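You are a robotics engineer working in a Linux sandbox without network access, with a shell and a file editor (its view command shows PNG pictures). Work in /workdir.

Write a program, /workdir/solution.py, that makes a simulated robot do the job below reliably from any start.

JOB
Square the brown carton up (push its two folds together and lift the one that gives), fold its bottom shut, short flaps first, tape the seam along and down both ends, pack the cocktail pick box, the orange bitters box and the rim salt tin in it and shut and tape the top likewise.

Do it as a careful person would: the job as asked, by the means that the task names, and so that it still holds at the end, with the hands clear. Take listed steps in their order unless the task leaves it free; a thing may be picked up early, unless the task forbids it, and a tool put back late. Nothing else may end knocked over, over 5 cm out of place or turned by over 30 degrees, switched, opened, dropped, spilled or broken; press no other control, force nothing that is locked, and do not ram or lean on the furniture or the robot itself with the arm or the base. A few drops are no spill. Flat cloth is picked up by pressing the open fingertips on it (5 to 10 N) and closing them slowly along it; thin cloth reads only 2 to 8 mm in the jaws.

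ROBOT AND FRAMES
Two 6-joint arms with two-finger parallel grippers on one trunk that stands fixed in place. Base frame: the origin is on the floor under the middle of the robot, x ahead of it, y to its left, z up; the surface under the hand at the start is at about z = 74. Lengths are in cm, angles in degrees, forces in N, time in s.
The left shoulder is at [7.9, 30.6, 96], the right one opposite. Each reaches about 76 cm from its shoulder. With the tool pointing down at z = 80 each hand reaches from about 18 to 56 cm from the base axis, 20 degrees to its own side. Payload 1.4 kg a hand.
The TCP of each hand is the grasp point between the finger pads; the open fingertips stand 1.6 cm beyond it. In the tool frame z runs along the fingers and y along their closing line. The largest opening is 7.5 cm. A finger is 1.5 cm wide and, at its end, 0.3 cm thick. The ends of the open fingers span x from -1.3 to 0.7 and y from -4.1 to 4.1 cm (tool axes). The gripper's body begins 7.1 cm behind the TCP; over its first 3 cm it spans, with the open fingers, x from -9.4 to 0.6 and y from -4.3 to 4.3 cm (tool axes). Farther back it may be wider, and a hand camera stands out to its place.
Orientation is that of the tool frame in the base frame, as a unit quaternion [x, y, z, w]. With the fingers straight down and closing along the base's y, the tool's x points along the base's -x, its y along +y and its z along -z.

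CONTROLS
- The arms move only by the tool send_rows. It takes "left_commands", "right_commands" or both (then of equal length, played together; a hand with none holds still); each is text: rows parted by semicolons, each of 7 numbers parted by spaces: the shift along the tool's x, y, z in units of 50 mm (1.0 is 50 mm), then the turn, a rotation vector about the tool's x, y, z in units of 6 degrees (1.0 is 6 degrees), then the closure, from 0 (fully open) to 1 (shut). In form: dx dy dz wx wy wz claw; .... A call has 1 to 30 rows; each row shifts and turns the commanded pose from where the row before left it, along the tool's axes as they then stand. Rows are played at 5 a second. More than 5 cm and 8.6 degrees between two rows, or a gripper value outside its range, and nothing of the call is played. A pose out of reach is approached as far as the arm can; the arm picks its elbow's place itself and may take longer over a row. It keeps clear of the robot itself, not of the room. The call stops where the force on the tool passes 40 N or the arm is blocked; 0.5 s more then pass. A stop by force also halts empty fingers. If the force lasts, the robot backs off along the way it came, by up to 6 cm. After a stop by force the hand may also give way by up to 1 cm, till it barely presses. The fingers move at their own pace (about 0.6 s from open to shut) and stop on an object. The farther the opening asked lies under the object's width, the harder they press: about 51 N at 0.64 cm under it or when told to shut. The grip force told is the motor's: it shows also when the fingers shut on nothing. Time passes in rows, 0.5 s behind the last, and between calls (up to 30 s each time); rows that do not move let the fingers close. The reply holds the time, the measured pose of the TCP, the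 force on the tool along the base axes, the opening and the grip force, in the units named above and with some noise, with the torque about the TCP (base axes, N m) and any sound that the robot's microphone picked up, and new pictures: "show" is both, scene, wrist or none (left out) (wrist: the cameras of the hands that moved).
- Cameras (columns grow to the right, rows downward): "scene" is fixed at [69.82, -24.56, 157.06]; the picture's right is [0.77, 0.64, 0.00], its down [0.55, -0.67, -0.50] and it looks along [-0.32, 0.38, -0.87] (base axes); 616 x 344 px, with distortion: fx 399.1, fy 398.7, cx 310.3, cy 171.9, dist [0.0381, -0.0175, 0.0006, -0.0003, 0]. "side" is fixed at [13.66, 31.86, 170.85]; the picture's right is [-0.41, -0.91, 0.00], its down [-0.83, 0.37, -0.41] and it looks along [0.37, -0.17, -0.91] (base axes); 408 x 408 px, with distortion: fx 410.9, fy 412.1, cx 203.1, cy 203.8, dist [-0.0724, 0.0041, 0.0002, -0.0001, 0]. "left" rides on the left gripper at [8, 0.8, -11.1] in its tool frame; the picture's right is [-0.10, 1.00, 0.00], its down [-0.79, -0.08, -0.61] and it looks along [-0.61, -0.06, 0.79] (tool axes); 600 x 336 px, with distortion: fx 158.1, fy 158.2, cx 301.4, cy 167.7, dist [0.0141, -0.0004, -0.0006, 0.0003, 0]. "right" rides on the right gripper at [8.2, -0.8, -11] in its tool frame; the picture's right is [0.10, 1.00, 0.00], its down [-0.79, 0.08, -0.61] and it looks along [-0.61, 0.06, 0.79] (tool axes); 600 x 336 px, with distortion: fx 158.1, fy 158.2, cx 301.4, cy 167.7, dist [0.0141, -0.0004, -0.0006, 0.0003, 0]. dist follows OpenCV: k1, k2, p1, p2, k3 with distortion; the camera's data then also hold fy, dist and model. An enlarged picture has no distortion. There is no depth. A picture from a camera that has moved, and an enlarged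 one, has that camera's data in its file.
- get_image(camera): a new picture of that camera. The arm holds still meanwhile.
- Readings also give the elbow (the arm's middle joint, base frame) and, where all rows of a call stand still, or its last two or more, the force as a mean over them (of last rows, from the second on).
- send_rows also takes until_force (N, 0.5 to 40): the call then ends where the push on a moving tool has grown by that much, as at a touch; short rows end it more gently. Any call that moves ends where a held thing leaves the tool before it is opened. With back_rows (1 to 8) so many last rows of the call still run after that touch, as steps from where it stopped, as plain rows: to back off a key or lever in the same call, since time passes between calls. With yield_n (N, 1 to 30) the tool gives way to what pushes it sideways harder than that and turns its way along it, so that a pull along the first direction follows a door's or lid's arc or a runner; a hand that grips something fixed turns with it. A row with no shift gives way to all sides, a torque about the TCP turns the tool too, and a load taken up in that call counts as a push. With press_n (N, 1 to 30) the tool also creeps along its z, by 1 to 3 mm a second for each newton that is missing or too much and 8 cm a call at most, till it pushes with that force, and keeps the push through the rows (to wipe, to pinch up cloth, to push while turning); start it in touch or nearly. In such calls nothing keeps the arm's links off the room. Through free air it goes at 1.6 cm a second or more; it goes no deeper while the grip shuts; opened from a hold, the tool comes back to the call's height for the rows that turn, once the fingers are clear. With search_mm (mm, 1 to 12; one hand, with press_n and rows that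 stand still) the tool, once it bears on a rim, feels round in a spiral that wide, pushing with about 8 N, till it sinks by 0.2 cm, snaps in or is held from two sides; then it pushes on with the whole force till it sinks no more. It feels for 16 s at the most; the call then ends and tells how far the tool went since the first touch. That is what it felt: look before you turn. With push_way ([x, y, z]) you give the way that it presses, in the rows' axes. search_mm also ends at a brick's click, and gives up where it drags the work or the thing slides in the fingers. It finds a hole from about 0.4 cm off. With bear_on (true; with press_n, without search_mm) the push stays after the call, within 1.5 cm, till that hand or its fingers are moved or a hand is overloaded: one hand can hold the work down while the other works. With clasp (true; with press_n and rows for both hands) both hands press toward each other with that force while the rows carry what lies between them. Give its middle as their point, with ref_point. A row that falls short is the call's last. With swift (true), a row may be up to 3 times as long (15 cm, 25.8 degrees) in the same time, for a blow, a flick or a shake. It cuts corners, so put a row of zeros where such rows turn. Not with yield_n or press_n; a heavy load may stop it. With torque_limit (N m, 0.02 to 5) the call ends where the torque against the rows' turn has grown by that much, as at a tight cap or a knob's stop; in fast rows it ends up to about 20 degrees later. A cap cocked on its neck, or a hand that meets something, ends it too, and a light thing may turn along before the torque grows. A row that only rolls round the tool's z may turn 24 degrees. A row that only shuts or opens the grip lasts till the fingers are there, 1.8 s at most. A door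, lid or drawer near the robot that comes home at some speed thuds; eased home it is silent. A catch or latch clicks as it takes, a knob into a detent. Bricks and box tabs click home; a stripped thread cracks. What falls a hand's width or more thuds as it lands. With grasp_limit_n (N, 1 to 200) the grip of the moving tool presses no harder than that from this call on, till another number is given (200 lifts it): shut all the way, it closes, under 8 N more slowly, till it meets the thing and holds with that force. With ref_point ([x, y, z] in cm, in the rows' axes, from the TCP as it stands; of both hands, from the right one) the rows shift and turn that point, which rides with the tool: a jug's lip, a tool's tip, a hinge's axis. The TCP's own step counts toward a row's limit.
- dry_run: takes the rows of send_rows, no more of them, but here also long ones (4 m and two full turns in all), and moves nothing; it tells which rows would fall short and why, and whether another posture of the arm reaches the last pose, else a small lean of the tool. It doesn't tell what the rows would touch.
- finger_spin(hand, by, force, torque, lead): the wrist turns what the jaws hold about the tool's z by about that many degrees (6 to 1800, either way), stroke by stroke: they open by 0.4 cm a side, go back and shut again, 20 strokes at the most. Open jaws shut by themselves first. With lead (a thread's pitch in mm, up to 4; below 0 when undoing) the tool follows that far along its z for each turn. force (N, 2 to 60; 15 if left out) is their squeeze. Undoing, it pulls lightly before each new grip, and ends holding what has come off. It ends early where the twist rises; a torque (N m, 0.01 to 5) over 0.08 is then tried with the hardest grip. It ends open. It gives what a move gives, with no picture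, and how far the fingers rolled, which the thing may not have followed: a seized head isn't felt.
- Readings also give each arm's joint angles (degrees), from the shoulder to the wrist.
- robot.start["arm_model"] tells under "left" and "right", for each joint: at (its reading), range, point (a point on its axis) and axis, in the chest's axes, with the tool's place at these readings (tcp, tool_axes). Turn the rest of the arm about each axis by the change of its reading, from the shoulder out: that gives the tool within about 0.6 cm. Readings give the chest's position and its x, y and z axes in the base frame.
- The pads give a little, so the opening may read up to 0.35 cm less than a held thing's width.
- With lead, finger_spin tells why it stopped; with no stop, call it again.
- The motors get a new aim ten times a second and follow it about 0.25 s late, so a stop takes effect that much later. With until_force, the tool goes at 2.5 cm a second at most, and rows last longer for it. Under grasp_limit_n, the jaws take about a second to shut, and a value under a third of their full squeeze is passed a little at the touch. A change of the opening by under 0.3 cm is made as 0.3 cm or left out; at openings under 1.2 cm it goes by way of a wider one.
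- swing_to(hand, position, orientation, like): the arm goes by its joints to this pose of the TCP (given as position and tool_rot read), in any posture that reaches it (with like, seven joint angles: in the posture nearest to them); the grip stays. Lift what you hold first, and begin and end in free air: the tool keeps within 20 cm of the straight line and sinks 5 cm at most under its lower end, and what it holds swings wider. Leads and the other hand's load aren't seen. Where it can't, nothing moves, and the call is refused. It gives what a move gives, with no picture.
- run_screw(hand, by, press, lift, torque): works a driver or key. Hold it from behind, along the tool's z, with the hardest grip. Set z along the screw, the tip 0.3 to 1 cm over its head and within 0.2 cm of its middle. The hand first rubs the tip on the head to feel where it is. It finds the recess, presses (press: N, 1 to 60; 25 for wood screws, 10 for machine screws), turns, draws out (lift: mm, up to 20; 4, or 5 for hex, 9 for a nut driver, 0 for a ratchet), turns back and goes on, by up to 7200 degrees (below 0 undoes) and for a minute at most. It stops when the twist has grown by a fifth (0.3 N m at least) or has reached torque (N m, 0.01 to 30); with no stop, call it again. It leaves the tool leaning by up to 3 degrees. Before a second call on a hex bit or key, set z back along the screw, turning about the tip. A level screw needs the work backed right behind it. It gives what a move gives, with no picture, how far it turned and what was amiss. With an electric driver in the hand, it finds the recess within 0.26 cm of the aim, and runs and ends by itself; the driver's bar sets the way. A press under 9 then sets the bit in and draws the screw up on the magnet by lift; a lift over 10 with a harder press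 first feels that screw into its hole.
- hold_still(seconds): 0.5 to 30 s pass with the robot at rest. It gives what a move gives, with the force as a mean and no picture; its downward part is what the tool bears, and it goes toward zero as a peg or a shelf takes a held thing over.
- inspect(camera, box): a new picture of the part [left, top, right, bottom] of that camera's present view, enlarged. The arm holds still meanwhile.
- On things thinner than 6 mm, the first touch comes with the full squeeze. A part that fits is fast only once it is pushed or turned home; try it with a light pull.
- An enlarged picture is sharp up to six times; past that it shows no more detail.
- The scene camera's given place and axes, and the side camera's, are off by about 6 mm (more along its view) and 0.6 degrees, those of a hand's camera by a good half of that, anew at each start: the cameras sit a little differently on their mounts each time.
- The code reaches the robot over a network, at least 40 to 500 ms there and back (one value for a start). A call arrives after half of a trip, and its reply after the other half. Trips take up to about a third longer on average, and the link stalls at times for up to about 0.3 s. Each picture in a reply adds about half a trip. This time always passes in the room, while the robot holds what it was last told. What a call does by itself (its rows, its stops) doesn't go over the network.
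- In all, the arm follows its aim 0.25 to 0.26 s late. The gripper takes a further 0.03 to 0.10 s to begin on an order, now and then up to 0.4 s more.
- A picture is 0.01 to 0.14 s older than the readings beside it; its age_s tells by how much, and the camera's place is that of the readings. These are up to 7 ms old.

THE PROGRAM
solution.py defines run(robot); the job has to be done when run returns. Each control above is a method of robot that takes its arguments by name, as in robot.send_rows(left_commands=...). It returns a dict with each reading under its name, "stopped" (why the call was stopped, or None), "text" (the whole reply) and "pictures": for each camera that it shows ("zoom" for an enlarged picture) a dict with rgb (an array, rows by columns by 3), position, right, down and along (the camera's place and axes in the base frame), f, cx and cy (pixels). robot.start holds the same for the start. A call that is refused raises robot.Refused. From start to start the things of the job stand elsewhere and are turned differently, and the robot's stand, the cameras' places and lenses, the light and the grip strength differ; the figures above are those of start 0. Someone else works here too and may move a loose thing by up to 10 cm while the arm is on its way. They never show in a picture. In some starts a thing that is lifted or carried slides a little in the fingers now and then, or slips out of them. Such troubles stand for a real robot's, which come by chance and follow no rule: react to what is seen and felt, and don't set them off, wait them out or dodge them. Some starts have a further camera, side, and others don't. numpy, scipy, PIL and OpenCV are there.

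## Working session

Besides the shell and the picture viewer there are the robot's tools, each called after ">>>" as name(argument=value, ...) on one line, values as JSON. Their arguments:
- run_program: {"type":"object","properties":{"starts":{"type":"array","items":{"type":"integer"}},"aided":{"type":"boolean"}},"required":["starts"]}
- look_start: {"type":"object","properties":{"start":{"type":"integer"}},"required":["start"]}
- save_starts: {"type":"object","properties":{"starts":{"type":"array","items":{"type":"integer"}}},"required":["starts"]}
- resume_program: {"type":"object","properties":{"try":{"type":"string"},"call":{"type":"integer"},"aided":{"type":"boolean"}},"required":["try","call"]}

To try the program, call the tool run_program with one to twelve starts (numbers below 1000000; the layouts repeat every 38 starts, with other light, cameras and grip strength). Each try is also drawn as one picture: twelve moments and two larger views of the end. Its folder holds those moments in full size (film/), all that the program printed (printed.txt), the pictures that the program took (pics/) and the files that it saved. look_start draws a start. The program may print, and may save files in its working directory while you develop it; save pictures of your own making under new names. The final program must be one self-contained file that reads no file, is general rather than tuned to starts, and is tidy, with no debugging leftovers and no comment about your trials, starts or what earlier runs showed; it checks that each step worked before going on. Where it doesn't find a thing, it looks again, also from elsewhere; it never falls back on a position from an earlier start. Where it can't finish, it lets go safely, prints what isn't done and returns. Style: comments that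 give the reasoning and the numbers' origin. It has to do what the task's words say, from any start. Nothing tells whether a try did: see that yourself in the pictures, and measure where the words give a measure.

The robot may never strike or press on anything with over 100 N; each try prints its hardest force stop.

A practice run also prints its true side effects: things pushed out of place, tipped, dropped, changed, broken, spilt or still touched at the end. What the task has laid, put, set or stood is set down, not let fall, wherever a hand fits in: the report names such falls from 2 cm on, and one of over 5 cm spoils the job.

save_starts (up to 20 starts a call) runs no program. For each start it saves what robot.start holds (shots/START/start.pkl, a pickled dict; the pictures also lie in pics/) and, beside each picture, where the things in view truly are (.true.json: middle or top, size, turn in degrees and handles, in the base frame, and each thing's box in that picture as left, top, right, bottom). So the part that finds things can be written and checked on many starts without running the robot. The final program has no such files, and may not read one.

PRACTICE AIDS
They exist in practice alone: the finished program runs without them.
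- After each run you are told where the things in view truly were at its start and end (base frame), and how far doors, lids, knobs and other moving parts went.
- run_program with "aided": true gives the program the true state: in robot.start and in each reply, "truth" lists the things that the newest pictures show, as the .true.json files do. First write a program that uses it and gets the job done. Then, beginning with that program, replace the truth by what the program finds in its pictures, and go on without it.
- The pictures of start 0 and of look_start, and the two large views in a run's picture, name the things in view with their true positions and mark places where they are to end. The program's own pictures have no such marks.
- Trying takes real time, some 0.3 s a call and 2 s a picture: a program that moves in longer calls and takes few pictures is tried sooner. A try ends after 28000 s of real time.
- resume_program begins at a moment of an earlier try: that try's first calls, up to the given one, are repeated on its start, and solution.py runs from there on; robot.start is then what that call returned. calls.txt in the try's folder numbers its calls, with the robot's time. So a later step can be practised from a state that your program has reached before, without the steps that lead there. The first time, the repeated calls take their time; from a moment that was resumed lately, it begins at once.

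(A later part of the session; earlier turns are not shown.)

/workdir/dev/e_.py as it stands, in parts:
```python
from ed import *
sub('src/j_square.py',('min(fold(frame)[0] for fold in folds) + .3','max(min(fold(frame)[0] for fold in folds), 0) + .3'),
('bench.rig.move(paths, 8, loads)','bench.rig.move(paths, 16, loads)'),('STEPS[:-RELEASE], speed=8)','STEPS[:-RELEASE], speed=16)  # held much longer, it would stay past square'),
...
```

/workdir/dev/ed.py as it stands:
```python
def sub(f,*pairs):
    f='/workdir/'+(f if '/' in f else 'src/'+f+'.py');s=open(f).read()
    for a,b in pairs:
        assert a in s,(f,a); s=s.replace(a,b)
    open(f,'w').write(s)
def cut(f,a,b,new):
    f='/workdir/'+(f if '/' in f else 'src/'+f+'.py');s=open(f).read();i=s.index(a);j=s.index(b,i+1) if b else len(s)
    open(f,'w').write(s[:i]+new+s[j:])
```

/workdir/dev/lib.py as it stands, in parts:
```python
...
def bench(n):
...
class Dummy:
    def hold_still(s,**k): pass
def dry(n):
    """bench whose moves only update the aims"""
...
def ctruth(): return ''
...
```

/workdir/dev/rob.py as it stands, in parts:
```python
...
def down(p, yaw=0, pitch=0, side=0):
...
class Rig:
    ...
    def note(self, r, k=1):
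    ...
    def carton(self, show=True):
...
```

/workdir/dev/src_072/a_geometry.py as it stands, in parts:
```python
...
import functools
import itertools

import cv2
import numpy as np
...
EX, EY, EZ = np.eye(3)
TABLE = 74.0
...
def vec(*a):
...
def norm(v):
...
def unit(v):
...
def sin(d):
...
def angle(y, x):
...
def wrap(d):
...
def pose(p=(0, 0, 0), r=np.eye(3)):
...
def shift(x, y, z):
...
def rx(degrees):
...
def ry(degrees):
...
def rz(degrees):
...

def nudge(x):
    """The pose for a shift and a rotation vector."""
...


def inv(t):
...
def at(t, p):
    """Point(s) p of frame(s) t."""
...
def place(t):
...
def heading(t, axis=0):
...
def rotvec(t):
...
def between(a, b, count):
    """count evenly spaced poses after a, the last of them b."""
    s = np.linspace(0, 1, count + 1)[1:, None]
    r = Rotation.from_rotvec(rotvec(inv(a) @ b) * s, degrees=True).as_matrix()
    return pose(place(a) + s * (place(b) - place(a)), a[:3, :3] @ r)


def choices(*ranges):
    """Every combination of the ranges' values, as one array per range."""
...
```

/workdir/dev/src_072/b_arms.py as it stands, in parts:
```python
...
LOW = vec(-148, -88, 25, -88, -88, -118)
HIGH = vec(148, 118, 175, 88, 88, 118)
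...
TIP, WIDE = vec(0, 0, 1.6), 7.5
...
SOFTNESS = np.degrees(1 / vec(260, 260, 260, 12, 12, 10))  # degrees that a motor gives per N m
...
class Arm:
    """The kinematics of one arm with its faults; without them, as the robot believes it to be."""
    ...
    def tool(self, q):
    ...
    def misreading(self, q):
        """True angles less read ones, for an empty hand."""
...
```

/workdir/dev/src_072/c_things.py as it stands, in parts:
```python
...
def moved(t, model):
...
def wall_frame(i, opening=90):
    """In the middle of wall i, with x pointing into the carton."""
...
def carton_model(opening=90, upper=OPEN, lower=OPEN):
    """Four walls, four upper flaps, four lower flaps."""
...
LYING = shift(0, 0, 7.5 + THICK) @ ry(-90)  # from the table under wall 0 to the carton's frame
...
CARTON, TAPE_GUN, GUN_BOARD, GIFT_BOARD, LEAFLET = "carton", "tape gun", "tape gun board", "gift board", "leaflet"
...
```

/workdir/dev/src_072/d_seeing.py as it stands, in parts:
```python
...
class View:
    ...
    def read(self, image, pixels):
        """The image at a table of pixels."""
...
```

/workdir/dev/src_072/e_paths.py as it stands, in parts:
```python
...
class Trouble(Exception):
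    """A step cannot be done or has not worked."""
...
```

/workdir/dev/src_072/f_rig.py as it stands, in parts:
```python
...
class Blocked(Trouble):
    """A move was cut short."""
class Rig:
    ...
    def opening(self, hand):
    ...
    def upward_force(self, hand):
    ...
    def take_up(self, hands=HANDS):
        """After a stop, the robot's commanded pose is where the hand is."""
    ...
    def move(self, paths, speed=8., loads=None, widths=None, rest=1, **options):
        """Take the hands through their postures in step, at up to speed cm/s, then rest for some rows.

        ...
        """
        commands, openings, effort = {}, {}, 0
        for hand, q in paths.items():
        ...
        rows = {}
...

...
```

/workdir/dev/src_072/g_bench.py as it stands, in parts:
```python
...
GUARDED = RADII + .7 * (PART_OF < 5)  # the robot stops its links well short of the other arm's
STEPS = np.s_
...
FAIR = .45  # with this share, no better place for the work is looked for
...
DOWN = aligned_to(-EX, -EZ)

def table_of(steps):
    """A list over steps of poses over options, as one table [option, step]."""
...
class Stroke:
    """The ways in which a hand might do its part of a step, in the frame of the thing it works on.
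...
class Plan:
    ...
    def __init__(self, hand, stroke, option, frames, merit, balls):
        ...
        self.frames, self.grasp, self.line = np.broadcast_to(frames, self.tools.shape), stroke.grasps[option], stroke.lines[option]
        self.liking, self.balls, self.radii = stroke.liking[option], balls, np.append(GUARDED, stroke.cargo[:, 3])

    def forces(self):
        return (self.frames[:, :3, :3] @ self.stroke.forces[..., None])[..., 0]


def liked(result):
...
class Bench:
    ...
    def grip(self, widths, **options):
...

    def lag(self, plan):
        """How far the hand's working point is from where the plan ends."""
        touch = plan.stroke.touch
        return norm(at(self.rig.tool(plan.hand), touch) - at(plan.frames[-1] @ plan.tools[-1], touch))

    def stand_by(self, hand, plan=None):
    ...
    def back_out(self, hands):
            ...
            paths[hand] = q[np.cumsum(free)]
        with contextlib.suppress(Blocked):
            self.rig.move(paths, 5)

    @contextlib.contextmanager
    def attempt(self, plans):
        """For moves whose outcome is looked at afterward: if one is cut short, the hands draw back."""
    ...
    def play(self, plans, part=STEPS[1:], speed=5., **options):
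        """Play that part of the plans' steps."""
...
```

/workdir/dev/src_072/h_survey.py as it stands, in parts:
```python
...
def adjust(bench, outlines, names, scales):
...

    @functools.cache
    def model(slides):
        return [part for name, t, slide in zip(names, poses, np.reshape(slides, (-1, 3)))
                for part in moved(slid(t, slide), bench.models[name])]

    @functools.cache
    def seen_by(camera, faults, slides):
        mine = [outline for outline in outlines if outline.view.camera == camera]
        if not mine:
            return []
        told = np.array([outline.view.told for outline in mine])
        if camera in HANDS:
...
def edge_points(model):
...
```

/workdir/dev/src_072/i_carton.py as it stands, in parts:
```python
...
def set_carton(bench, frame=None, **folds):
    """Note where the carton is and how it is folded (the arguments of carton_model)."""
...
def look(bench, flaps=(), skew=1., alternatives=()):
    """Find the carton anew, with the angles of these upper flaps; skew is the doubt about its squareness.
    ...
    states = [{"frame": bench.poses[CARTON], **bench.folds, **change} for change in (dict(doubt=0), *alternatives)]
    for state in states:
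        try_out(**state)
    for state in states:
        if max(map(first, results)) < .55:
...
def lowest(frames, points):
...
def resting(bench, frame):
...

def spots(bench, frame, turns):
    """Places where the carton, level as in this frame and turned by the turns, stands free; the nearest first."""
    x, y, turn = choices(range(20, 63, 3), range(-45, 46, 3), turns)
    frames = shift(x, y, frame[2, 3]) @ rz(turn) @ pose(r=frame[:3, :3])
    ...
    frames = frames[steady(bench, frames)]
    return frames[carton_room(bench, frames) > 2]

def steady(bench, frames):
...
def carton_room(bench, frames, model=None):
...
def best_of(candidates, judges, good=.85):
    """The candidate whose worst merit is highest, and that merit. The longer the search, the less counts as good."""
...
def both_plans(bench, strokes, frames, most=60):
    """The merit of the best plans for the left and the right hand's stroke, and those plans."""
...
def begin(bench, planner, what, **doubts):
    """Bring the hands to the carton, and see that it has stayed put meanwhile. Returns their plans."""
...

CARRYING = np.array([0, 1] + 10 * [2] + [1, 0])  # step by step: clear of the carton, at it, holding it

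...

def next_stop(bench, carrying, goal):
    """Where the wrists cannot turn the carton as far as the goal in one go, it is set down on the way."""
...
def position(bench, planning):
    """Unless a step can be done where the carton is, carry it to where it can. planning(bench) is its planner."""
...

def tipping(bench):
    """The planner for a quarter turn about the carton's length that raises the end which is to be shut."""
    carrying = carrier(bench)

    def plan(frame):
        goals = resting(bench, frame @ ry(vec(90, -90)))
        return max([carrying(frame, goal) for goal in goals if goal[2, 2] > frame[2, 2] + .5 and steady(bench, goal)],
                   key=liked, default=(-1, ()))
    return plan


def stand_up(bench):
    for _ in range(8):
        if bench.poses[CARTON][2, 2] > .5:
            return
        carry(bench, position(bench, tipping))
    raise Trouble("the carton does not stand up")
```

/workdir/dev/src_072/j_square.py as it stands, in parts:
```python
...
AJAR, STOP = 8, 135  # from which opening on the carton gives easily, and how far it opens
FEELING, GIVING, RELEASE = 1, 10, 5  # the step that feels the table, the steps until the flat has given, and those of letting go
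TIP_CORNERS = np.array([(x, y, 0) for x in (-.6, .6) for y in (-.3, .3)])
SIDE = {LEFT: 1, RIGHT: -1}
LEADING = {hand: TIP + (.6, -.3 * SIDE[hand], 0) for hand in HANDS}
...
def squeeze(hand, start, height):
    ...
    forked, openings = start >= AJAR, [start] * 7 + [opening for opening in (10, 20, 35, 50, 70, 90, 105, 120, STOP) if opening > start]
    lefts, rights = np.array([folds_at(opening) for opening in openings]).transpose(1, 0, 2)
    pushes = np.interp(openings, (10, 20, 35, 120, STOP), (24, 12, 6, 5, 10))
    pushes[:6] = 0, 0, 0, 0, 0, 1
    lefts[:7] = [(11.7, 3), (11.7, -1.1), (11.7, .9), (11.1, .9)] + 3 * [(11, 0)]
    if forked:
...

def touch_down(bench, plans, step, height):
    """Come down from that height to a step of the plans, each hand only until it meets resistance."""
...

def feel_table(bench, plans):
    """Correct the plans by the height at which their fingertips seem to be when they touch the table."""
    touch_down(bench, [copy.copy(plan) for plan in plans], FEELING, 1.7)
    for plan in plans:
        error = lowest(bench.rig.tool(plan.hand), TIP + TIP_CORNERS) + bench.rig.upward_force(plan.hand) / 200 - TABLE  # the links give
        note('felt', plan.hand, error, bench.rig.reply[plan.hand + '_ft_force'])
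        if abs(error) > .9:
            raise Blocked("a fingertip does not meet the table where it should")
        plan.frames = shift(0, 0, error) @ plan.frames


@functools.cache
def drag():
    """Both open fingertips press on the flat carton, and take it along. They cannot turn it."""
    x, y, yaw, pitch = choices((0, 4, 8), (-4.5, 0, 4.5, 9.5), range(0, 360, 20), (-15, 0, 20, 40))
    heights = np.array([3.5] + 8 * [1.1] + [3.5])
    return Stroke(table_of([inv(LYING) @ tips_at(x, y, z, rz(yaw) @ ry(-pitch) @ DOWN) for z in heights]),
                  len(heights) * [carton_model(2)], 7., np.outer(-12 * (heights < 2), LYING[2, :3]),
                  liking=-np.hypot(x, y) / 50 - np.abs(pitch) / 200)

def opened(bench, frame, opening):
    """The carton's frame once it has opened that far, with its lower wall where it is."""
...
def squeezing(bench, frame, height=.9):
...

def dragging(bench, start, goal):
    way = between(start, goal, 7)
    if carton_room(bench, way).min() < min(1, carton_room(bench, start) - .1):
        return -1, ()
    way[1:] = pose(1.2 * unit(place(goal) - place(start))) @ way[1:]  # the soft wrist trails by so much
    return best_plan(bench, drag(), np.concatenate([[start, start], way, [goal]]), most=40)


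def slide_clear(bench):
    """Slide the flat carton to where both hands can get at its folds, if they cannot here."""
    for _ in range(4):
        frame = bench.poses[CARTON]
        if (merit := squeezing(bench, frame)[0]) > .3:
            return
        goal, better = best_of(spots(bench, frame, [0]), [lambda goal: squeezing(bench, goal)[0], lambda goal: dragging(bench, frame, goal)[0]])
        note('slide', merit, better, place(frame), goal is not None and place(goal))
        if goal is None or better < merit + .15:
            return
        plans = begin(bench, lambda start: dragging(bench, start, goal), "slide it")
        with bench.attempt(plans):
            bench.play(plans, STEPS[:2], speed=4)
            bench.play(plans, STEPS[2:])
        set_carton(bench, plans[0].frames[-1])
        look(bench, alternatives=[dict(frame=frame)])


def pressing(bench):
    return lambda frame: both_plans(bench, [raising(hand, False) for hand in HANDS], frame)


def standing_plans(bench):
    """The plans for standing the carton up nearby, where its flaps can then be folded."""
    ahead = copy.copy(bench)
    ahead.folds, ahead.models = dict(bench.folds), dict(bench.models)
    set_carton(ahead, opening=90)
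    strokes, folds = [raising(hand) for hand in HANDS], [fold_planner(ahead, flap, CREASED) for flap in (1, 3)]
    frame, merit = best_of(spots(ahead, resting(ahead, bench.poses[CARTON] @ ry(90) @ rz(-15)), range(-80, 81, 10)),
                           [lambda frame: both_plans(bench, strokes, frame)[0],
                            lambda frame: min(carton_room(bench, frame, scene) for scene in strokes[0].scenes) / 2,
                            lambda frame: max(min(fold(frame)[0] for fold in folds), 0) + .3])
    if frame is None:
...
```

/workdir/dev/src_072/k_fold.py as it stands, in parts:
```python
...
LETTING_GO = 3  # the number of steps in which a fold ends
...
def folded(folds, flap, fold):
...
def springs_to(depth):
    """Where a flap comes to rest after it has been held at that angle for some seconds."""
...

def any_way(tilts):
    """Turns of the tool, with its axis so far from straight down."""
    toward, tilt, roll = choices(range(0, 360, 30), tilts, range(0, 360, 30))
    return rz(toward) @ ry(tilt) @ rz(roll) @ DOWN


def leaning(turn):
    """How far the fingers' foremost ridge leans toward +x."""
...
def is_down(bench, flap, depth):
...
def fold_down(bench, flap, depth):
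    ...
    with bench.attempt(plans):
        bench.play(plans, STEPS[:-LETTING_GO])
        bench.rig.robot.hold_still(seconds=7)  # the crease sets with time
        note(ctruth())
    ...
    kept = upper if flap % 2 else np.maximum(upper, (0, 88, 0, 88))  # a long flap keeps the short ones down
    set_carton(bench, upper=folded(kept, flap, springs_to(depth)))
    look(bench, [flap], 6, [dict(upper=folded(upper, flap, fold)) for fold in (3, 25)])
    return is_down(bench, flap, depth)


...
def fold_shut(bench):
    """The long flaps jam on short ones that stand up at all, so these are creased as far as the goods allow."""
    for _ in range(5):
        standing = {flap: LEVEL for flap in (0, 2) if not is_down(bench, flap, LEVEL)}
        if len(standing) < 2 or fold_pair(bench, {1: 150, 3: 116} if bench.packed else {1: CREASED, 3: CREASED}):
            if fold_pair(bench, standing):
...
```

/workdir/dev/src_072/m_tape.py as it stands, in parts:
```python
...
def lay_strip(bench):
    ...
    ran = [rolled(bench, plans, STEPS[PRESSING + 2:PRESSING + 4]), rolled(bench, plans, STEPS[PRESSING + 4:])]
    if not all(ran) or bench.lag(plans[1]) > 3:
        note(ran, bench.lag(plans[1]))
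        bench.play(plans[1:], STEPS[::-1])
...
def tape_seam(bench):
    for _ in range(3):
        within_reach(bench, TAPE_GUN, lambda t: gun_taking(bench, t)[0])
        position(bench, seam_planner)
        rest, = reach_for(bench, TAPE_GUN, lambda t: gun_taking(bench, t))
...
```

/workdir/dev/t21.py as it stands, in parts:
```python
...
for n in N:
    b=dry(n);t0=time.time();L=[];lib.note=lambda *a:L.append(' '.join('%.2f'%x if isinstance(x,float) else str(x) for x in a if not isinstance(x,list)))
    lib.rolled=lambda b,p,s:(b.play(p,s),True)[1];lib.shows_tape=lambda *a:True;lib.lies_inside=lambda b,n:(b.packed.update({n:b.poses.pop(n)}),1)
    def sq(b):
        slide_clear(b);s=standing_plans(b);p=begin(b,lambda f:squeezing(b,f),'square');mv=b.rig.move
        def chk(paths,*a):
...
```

```bash
cd /workdir/dev; cat > e_tmp.py <<'EOF'
from ed import *
sub('a_geometry',('import itertools\n','import itertools\nimport re\n'),
('''def nudge(x):''','''def turned(vector):
    return pose(r=Rotation.from_rotvec(vector, degrees=True).as_matrix())


def nudge(x):'''),
('''    r = Rotation.from_rotvec(rotvec(inv(a) @ b) * s, degrees=True).as_matrix()
    return pose(place(a) + s * (place(b) - place(a)), a[:3, :3] @ r)''','''    return pose(s * (place(b) - place(a))) @ a @ turned(s * rotvec(inv(a) @ b))'''))
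cut('f_rig','        commands, openings, effort = {}, {}, 0',None,'''        orders = {}
        for hand, q in paths.items():
            arm, q = self.arms[hand], np.array(q)
            torques = arm.torques(q, [(6, *load) for load in (loads or {}).get(hand, []) + self.borne[hand]])
            motors = np.clip(q - arm.misreading(q) + torques * (SOFTNESS + arm.flex), LOW + 1, HIGH - 1)
            order = np.column_stack([motors, np.zeros(len(q)) + (widths or {}).get(hand, self.width[hand])])
            orders[hand] = np.vstack([order] + rest * [order[-1]])
        self.drive(orders, speed, options)
        self.aim.update({hand: np.array(q[-1]) for hand, q in paths.items()})

    def drive(self, orders, speed, options):
        """Play tables of the motors' angles and the jaws' opening."""
        orders = paced({hand: np.vstack([[*self.command[hand], self.width[hand]], order]) for hand, order in orders.items()}, speed)
        for hand, order in orders.items():
            self.command[hand], self.width[hand] = order[-1, :6], order[-1, 6]
        for done in range(0, max(map(len, orders.values())) - 1, 30):
            text = {hand + "_commands": ";".join(" ".join(f"{v:.6f}" for v in row) for row in rows_of(hand, order[done:done + 31]))
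                    for hand, order in orders.items()}
            if reason := self.send(**text, **options):
                self.take_up(orders)
                if "left the tool" in reason and not any(self.borne[hand] for hand in orders if f"{hand} hand" in reason):
                    # Card that merely slides between the fingers counts as lost, too.
                    done += int(re.search(r"\\d+|$", reason)[0] or 1)
                    self.drive({hand: order[done:] for hand, order in orders.items()}, speed, options)
                    return
                self.doubtful.update(orders)
                raise Blocked(reason)

    def send(self, **arguments):
        """Returns why the call was cut short, if it was."""
        try:
            self.reply = self.robot.send_rows(**arguments)
        except self.robot.Refused as refusal:
            return str(refusal)
        self.heard += str(self.reply.get("heard", ""))
        return " ".join(str(value) for key, value in self.reply.items() if value and (key == "stopped" or "out of reach" in key))


def rows_of(hand, order):
    tools = Arm(hand).tool(order[:, :6])
    steps = inv(tools[:-1]) @ tools[1:]
    return np.column_stack([place(steps) / 5, rotvec(steps) / 6, np.clip(1 - order[1:, 6] / WIDE, 0, 1)])


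def paced(orders, speed):
    """The orders, cut into rows of a fifth of a second at that speed, none longer than the robot allows (5 cm, 8.6 degrees)."""
    effort = 0
    for hand, order in orders.items():
        # A degree at the shoulder moves the hand by about 0.6 cm, one at the wrist by about 0.3 cm.
        swing = norm(np.diff(order, axis=0) * (.6, .6, .45, .35, .35, .3, 0))
        effort = np.maximum(effort, np.maximum(swing, 5 * norm(rows_of(hand, order)[:, :3])))
    counts = np.ceil(effort * 5 / speed + 1e-6)
    times = np.concatenate([[0]] + [k + np.arange(1, n + 1) / n for k, n in enumerate(counts)])
    while True:
        cut = {hand: np.column_stack([np.interp(times, range(len(order)), column) for column in order.T]) for hand, order in orders.items()}
        rows = np.array([rows_of(*item) for item in cut.items()])
        long = np.flatnonzero(((norm(rows[..., :3]) > .98) | (norm(rows[..., 3:6]) > 1.4)).any(0))
        if not len(long):
            return cut
        times = np.insert(times, long + 1, (times[long] + times[long + 1]) / 2)
''')
sub('g_bench',
('''        self.liking, self.balls, self.radii = stroke.liking[option], balls, np.append(GUARDED, stroke.cargo[:, 3])
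''','''        self.liking, self.balls, self.radii = stroke.liking[option], balls, np.append(GUARDED, stroke.cargo[:, 3])
        self.extra_force = np.zeros(3)
'''),
("self.stroke.forces[..., None])[..., 0]\n","self.stroke.forces[..., None])[..., 0] + self.extra_force\n"),
('''    def lag(self, plan):
        """How far the hand's working point is from where the plan ends."""
        touch = plan.stroke.touch
        return norm(at(self.rig.tool(plan.hand), touch) - at(plan.frames[-1] @ plan.tools[-1], touch))
''','''    def lag(self, plan, step):
        """The way from the hand's working point to where the plan has it at that step."""
        return at(plan.frames[step] @ plan.tools[step], plan.stroke.touch) - at(self.rig.tool(plan.hand), plan.stroke.touch)
'''),
('''        with contextlib.suppress(Blocked):
            self.rig.move(paths, 5)
''','''        with contextlib.suppress(Blocked):
            self.grip({hand: 5 for hand in hands if hand not in self.held and .2 < self.rig.width[hand] < 5})
            self.rig.move(paths, 5)
'''))
open('/workdir/src/g_bench.py','a').write('''
    def follow(self, plans, part):
        """Play the steps one by one against an unknown resistance. The wrists give 1 cm to about 2.5 N."""
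        plans = [copy.copy(plan) for plan in plans]
        for step in np.arange(len(plans[0].tools))[part]:
            self.play(plans, [step], rest=0)
            note('follow', step, *[vec(norm(self.lag(plan, step)), norm(plan.extra_force)) for plan in plans], ctruth())
            for plan in plans:
                plan.extra_force = plan.extra_force + 2 * self.lag(plan, step)
                if norm(plan.extra_force) > 14:
                    raise Blocked(f"the {plan.hand} hand is held back")
''')
sub('m_tape',('if not all(ran) or bench.lag(plans[1]) > 3:','if not all(ran) or norm(bench.lag(plans[1], -1)) > 3:'),('note(ran, bench.lag(plans[1]))','note(ran, bench.lag(plans[1], -1))'),
('''    for _ in range(3):
        within_reach''','''    for _ in range(3):
        stand_up(bench)
        within_reach'''))
sub('i_carton',
('''    for state in states:
        if max(map(first, results)) < .55:
''','''    toppled = [states[0] | dict(frame=resting(bench, bench.poses[CARTON] @ turned(turn)), doubt=.05) for turn in quarter_turns(bench)]
    for state in states + toppled:
        if max(map(first, results)) < .55:
'''),
('''def spots(bench, frame, turns):''','''def quarter_turns(bench):
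    """The rotation vectors, in the carton's frame, that lay it on each of its upright faces."""
    up, inward = bench.poses[CARTON][2, :3], [EZ, -EZ] + [wall_frame(i, bench.folds["opening"])[:3, 0] for i in range(4)]
    return [unit(np.cross(way, up)) * np.degrees(np.arccos(way @ up)) for way in inward if abs(way @ up) < .5]


def upright(bench):
    return bench.poses[CARTON][2, 2] > .5


def spots(bench, frame, turns, room=2.):'''),
('carton_room(bench, frames) > 2]','carton_room(bench, frames) > room]'),
('''    x, y, turn = choices(range(20, 63, 3), range(-45, 46, 3), turns)''','''    x, y, turn = choices(np.arange(20, 63, 1.5 * room), np.arange(-45, 46, 1.5 * room), turns)'''))
cut('i_carton','CARRYING = np.array','def next_stop','''CARRYING = np.array([0, 1] + 11 * [2] + [1, 0])  # step by step: clear of the carton, at it, holding it


def tips_at(x, y, z, turn):
    """The tool, turned so, with the fingertips at that point."""
    return shift(x, y, z) @ turn @ pose(-TIP)


@functools.cache
def gripping_turns():
    """The turns in which shut fingers hold on a wall whose normal is x, and how they are liked.

    The pads grip it head on, and the fingers' backs at a flat angle. In between, the smooth nails slide on it.
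    """
    around, slant, toward = np.hstack([choices(range(0, 360, 30), [13], range(0, 360, 30)),
                                       choices(range(0, 360, 15), (48, 55, 62), (65, 90, 115, 245, 270, 295))])
    return rx(around) @ ry(slant - 90) @ rz(toward) @ DOWN, (slant < 45) / 15 - np.abs(slant - 55) / 1000


def pinch(bench, wall, point, scenes):
    """Press a wall, level with the point. Until flaps brace it, more than a few newtons shear the carton."""
    (turns, liking), frame = gripping_turns(), wall_frame(wall, bench.folds["opening"])
    across = unit(place(frame))
    touch = place(frame) + point - across * (point @ frame[:3, 0]) / (across @ frame[:3, 0])
    force = (7 if max(*bench.folds["upper"], *bench.folds["lower"]) > 60 else 4.5) + 3 * len(bench.packed)
    tools = [pose(touch, frame[:3, :3]) @ tips_at(-gap, 0, 0, turns) for gap in (2.5, .35, .35)]
    return Stroke(table_of(tools)[:, CARRYING], scenes, forces=np.outer(CARRYING == 2, -force * across), liking=liking)


def carrier(bench, turn=np.zeros(3)):
    """The planner for carrying the carton between both hands from one frame to another.

    It is pinched toward the side that is to be on top, so that its own weight swings it by the
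    turn. Friction stops the swing short; so the carton lands as if it rolled over an edge.
    """
    model, points = bench.models[CARTON], edge_points(bench.models[CARTON])
    before, after, beyond_ = (bench.poses[CARTON] @ turned(np.outer((0, 1, 1.07), turn)))[:, 2, :3]
    point = beyond_ * (4.8, 7.5, 3.2)
    swings = pose(point) @ turned(-np.outer(np.interp(range(len(CARRYING)), (3, 9), (1, 0)), turn)) @ pose(-point)
    walls = [wall for wall in range(4) if np.abs([before, after] @ wall_frame(wall, bench.folds["opening"])[:3, 0]).max() < .5]
    pinches = {wall: pinch(bench, wall, point, [moved(swing, model) for swing in swings]) for wall in walls}

    def plan(start, goal):
        held, back = start @ inv(swings[0]), start[:3, :3] @ after * (1, 1, 0)
        way = np.concatenate([[held], between(held, pose(3.5 * back) @ goal, 7)])
        for height in (1.5, 7):
            lifted = shift(0, 0, np.maximum.accumulate(TABLE + height - lowest(way @ swings[3:-4], points))) @ way
            if carton_room(bench, lifted @ swings[3:-4]).min() > min(1, carton_room(bench, start) - .1):
                landing = pose(2.5 * back + 1.5 * EZ) @ goal
                frames = np.concatenate([3 * [held], lifted, [landing], 3 * [shift(0, 0, -.15) @ goal]])
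                return max([both_plans(bench, (pinches[wall], pinches[(wall + 2) % 4]), frames) for wall in walls], key=liked)
        return -1, ()
    return plan


def carry(bench, planner):
    plans = begin(bench, planner, "carry it")
    with bench.attempt(plans):
        bench.play(plans, STEPS[:3], speed=3)
        note(ctruth())
        bench.play(plans, STEPS[3:-3], speed=7)
        note(ctruth())
        bench.play(plans, STEPS[-3:-2], speed=4)
        bench.play(plans, STEPS[-2:], speed=4)
    start, goal = bench.poses[CARTON], resting(bench, plans[0].frames[-1])
    set_carton(bench, goal)
    look(bench, skew=5, alternatives=[dict(frame=start)])


''')
cut('i_carton','def tipping(bench)',None,'''def tipping(bench):
    """The planner for a quarter turn that raises the end which is to be shut; about the carton's length, if that does it."""
    frame = bench.poses[CARTON]
    turns = [turn for turn in quarter_turns(bench) if (frame @ turned(turn) - frame)[2, 2] > .5]
    carriers = [(turned(turn), carrier(bench, turn)) for turn in [turn for turn in turns if abs(turn[1]) > 45] or turns]

    def plan(start):
        goals = [(carrying, resting(bench, start @ turn)) for turn, carrying in carriers]
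        return max([carrying(start, goal) for carrying, goal in goals if steady(bench, goal) and carton_room(bench, goal) > 1],
                   key=liked, default=(-1, ()))
    return plan


def stand_up(bench):
    for _ in range(6):
        if upright(bench):
            return
        carry(bench, position(bench, tipping))
    raise Trouble("the carton does not stand up")
''')
sub('j_square',
('FEELING, GIVING, RELEASE = 1, 10, 5 ','FEELING, GIVING, RELEASE = 1, 10, 4 '),
('''    lefts, rights = np.array([folds_at''','''    openings += [120, 105, 90, 90]
    lefts, rights = np.array([folds_at'''),
('''    pushes[:6] = 0, 0, 0, 0, 0, 1
''','''    pushes[:6], pushes[-RELEASE:] = (0, 0, 0, 0, 0, 1), 0
    lefts[-1], rights[-1] = (13.5, 3), (-14, 17.5)
'''))
cut('j_square','@functools.cache\ndef raising','def touch_down','')
cut('j_square','def touch_down','@functools.cache\ndef drag','''def feel_table(bench, plans):
    """Correct the plans by the height at which their fingertips seem to be when they touch the table."""
    probes = aloft = [copy.copy(plan) for plan in plans]
    for rise in [1.7] + 7 * [-.21]:
        for probe in aloft:
            probe.frames = shift(0, 0, rise) @ probe.frames
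        if aloft:
            bench.play(probes, [FEELING], speed=4)
        aloft = [probe for probe in aloft if bench.rig.upward_force(probe.hand) < 7]  # the joints' friction shows as up to 4 N
    for plan in plans:
        error = lowest(bench.rig.tool(plan.hand), TIP + TIP_CORNERS) + bench.rig.upward_force(plan.hand) / 200 - TABLE  # the links give
        note('felt', plan.hand, error, bench.rig.reply[plan.hand + '_ft_force'])
        if abs(error) > .9:
            raise Blocked("a fingertip does not meet the table where it should")
        plan.frames = shift(0, 0, error) @ plan.frames


''')
cut('j_square','@functools.cache\ndef drag','def opened','''@functools.cache
def drag(hand, opening):
    """The pads at the fingers' ends press the carton flat, and take it along."""
    turn, clear = any_way([13]), 3.5 + 15 * sin(opening)
    way, x, y = choices(range(len(turn)), (-9, -4, 0, 4, 9), (6, 13))
    heights = np.array([clear] + 8 * [.9] + [clear])
    return Stroke(table_of([inv(LYING) @ tips_at(x, SIDE[hand] * y, z, turn[way.astype(int)]) for z in heights]),
                  len(heights) * [carton_model(2)], forces=np.outer(-7 * (heights < 2), LYING[2, :3]), liking=(y - np.abs(x)) / 60)


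''')
cut('j_square','def dragging',None,'''def dragging(bench, start, goal):
    way = between(start, goal, 7)
    if carton_room(bench, way).min() < min(.8, carton_room(bench, start) - .1):
        return -1, ()
    return both_plans(bench, [drag(hand, round(bench.folds["opening"])) for hand in HANDS], np.concatenate([[start, start], way, [goal]]))


def slide_clear(bench):
    """Slide the carton to where both hands can get at its folds, if they cannot here."""
    for _ in range(3):
        frame = bench.poses[CARTON]
        if (merit := squeezing(bench, frame)[0]) > FAIR:
            return
        goal, better = best_of(spots(bench, frame, range(-50, 51, 10), 1.2),
                               [lambda goal: squeezing(bench, goal)[0], lambda goal: dragging(bench, frame, goal)[0] + .2])
        note('slide', merit, better, place(frame), goal is not None and (place(goal), wrap(heading(goal, 1) - heading(frame, 1))))
        if goal is None or better < merit + .15:
            return
        plans = begin(bench, lambda start: dragging(bench, start, goal), "slide it")
        with bench.attempt(plans):
            bench.play(plans, STEPS[:2], speed=4)
            bench.follow(plans, STEPS[2:-1])
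            bench.play(plans, STEPS[-2:])
        set_carton(bench, plans[0].frames[-1])
        look(bench, skew=bench.folds["opening"] / 2, alternatives=[dict(frame=frame)])


def open_out(bench, height, seconds):
    """One try at squeezing the lying carton open."""
    flat = bench.folds["opening"] < AJAR
    plans = begin(bench, lambda frame: squeezing(bench, frame, height), "square it up")
    with bench.attempt(plans):
        feel_table(bench, plans[:1 + flat])
        bench.play(plans, STEPS[FEELING + 1:GIVING if flat else 7], speed=4)
        note(ctruth())
        if flat and norm(np.subtract(*[at(bench.rig.tool(hand), LEADING[hand]) for hand in HANDS])) > 35:
            bench.play(plans, [*range(GIVING - 1, FEELING + 1, -1), 0], speed=4)  # it has risen as one plate
        else:
            bench.play(plans, STEPS[GIVING if flat else 7:-RELEASE])
            bench.rig.robot.hold_still(seconds=seconds)  # the creases set with time
            note(ctruth())
            bench.play(plans, STEPS[-RELEASE:], speed=7)
    look(bench, skew=10, alternatives=[dict(frame=opened(bench, bench.poses[CARTON], opening), opening=opening) for opening in (88, 15, 40, 65)])


def square_up(bench):
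    seconds = 3
    for height in (.9, 1.1, .7, 1, .55, 1.3, .8):
        if bench.folds["opening"] < 50:
            slide_clear(bench)
        open_out(bench, height, seconds)
        if bench.folds["opening"] > 80:
            return
        if bench.folds["opening"] > 65:
            seconds = min(3 * seconds, 30)
    raise Trouble("the carton does not open")
''')
sub('k_fold',
('''        bench.play(plans, STEPS[:-LETTING_GO])
''','''        bench.play(plans, STEPS[:2])
        bench.follow(plans, STEPS[2:-LETTING_GO])
'''),
('''    set_carton(bench, upper=folded(kept, flap, springs_to(depth)))
    look(bench, [flap], 6, [dict(upper=folded(upper, flap, fold)) for fold in (3, 25)])
    return is_down(bench, flap, depth)
''','''    set_carton(bench, upper=folded(upper, flap, 3))
    look(bench, [flap], 6, [dict(upper=folded(kept, flap, springs_to(depth)), doubt=-.05), dict(upper=folded(upper, flap, 25), doubt=0)])
    return upright(bench) and is_down(bench, flap, depth)
'''),
('''    for _ in range(5):
        standing =''','''    for _ in range(5):
        stand_up(bench)
        standing ='''))
cut('k_fold','def any_way','def leaning','')
sub('g_bench',('''def table_of''','''def any_way(tilts):
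    """Turns of the tool, with its axis so far from straight down."""
    toward, tilt, roll = choices(range(0, 360, 30), tilts, range(0, 360, 30))
    return rz(toward) @ ry(tilt) @ rz(roll) @ DOWN


def table_of'''))
EOF
python3 e_tmp.py; python3 - <<'EOF'
s=open('/workdir/dev/t21.py').read()
i=s.index("        slide_clear(b);s=");j=s.index("    try:")
s=s[:i]+"        slide_clear(b);p=begin(b,lambda f:squeezing(b,f),'square');b.play(p);set_carton(b,opened(b,b.poses[CARTON],90),opening=90)\n"+s[j:]
s=s.replace("N=[","Bench.follow=lambda s,p,part:s.play(p,part)\ndef lk(b,flaps=(),skew=1,alternatives=()):\n    if flaps: set_carton(b,upper=alternatives[0]['upper'])\nN=[").replace("b=dry(n);","b=dry(n);lib.look=lk;")
open('/workdir/dev/t21.py','w').write(s)
EOF
(V=1 Q=3 timeout 550 python3 t21.py 0 > /tmp/a.txt 2>&1 &  V=1 Q=3 timeout 550 python3 t21.py 1 > /tmp/b.txt 2>&1; wait); cat /tmp/a.txt /tmp/b.txt | cut -c1-260
```

```text
0 square .82|<1 0s>|carry 1|fold .69|fold .69|fold 1|fold 1|<2 4s> 4s
2 square .55|<1 0s>|carry 1|fold .69|fold .69|fold 1|fold 1|<2 3s> 3s
4 square .95|<1 0s>|carry 1|fold .69|fold .69|fold 1|fold 1|<2 3s> 3s
6 square .56|<1 0s>|carry 1|fold .69|fold .69|fold 1|fold 1|<2 4s> 4s
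8 square 1|<1 0s>|carry 1|fold .69|pos -1 .69 41. 3. 11 21|carry 1|fold .69|fold 1|fold 1|<2 5s> 5s
10 slide -1 .95 36.61 -1.23 81.85 38  -0  81.85 -1.0|slide 1|square .95|<1 1s>|carry 1|fold .69|fold .69|fold 1|fold 1|<2 5s> 5s
12 slide -1 1 37.4 2.11 81.85 38  19.8 81.85 -3.0|slide 1|square 1|<1 1s>|carry 1|fold .69|pos -1 .69 32. 27. 86 16|carry 1|pos -1 .69 32. 27. 81 51|carry .63|fold .69|fold 1|pos .35 1 32. 27. -269 81|carry 1|fold 1|<2 9s> 9s
14 slide -1 1 49.66 9.88 81.85 45.2  7.2 81.85 .0|slide 1|square 1|<1 1s>|carry 1|fold .69|pos -1 .69 44. 15. -17 13|carry 1|fold .69|fold 1|fold 1|<2 6s> 6s
16 slide -1 1 34.65 23.1 81.85 34.4 23.4 81.85 -2.0|slide 1|square 1|<1 1s>|carry .92|fold .69|pos -1 .69 29. 24. -10 10|carry 1|fold .69|fold 1|fold .65|<2 6s> 6s
18 slide .39 .90 36.26 -6.03 81.85 36.2 -9  81.85 -1.0|slide 1|square .90|<1 1s>|carry 1|fold .69|fold .56|fold 1|fold 1|<2 5s> 5s
20 slide .36 1 33.4  .1 81.85 36.2 -0  81.85 -1.0|slide 1|square 1|<1 1s>|carry .99|fold .69|fold .69|fold 1|fold 1|<2 6s> 6s
22 square 1|<1 0s>|carry 1|pos -1 .69 47. 9. -29 -9|carry 1|fold .69|pos -1 .69 47. 9. 1 -29|carry 1|fold .69|fold 1|fold 1|<2 6s> 6s
24 square 1|<1 0s>|carry 1|fold .69|pos -1 .69 41. 9. 8 18|carry 1|fold .69|fold 1|fold 1|<2 5s> 5s
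35 slide -1.79 .20 21.8 -24.06 81.85 False|TROUBLE'THE HANDS CANNOT GET AT THE CARTON TO SQUARE' 4s
1 square 1|<1 0s>|carry 1|fold .69|fold .69|fold 1|fold 1|<2 3s> 3s
3 slide -1.59 1 29.46 -2.98 81.85 32.6 -23.4  81.85 4.0|slide 1|square 1|<1 2s>|carry 1|fold .69|fold .69|fold 1|fold .99|<2 6s> 6s
5 slide -1 .94 36.25 3.23 81.85 34.4  5.4 81.85 .0|slide 1|square .94|<1 1s>|carry 1|fold .69|fold .69|fold 1|fold 1|<2 4s> 4s
7 square .95|<1 0s>|carry 1|fold .69|fold .57|fold 1|fold 1|<2 3s> 3s
9 slide -1.79 .20 2.96 -21.38 81.85 False|TROUBLE'THE HANDS CANNOT GET AT THE CARTON TO SQUARE' 4s
11 square .64|<1 0s>|carry 1|fold .69|fold .67|fold 1|fold 1|<2 3s> 3s
13 square 1|<1 0s>|carry 1|fold .69|fold .69|fold 1|fold 1|<2 3s> 3s
15 square .60|<1 0s>|carry 1|fold .69|fold .55|fold 1|fold 1|<2 4s> 4s
17 slide -1.63 1 3.33 -4.55 81.85 3.8 -5.4 81.85 -2.0|slide 1|square 1|<1 1s>|carry 1|fold .69|fold .69|fold 1|fold 1|<2 5s> 5s
19 square 1|<1 0s>|carry 1|fold .69|pos -1 .69 44. 9. -5 25|carry 1|fold .69|fold 1|fold 1|<2 5s> 5s
21 square 1|<1 0s>|carry 1|fold .69|fold .69|fold 1|fold 1|<2 3s> 3s
23 square .67|<1 0s>|carry 1|fold .69|fold .69|fold 1|fold 1|<2 3s> 3s
28 slide -1 .98 32.67 -31.49 81.85 34.4 -3.6  81.85 5.0|slide .78|square 1|<1 1s>|pos -1 1 35. -24. -24 -4|carry 1|carry 1|fold .69|pos -1 .69 35. -27. -84 -24|carry 1|pos -1 .69 35. -27. -84 -54|carry 1|fold .69|fold 1|pos .35 1 35. -27. -94 -84|carry 1|fold 
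```

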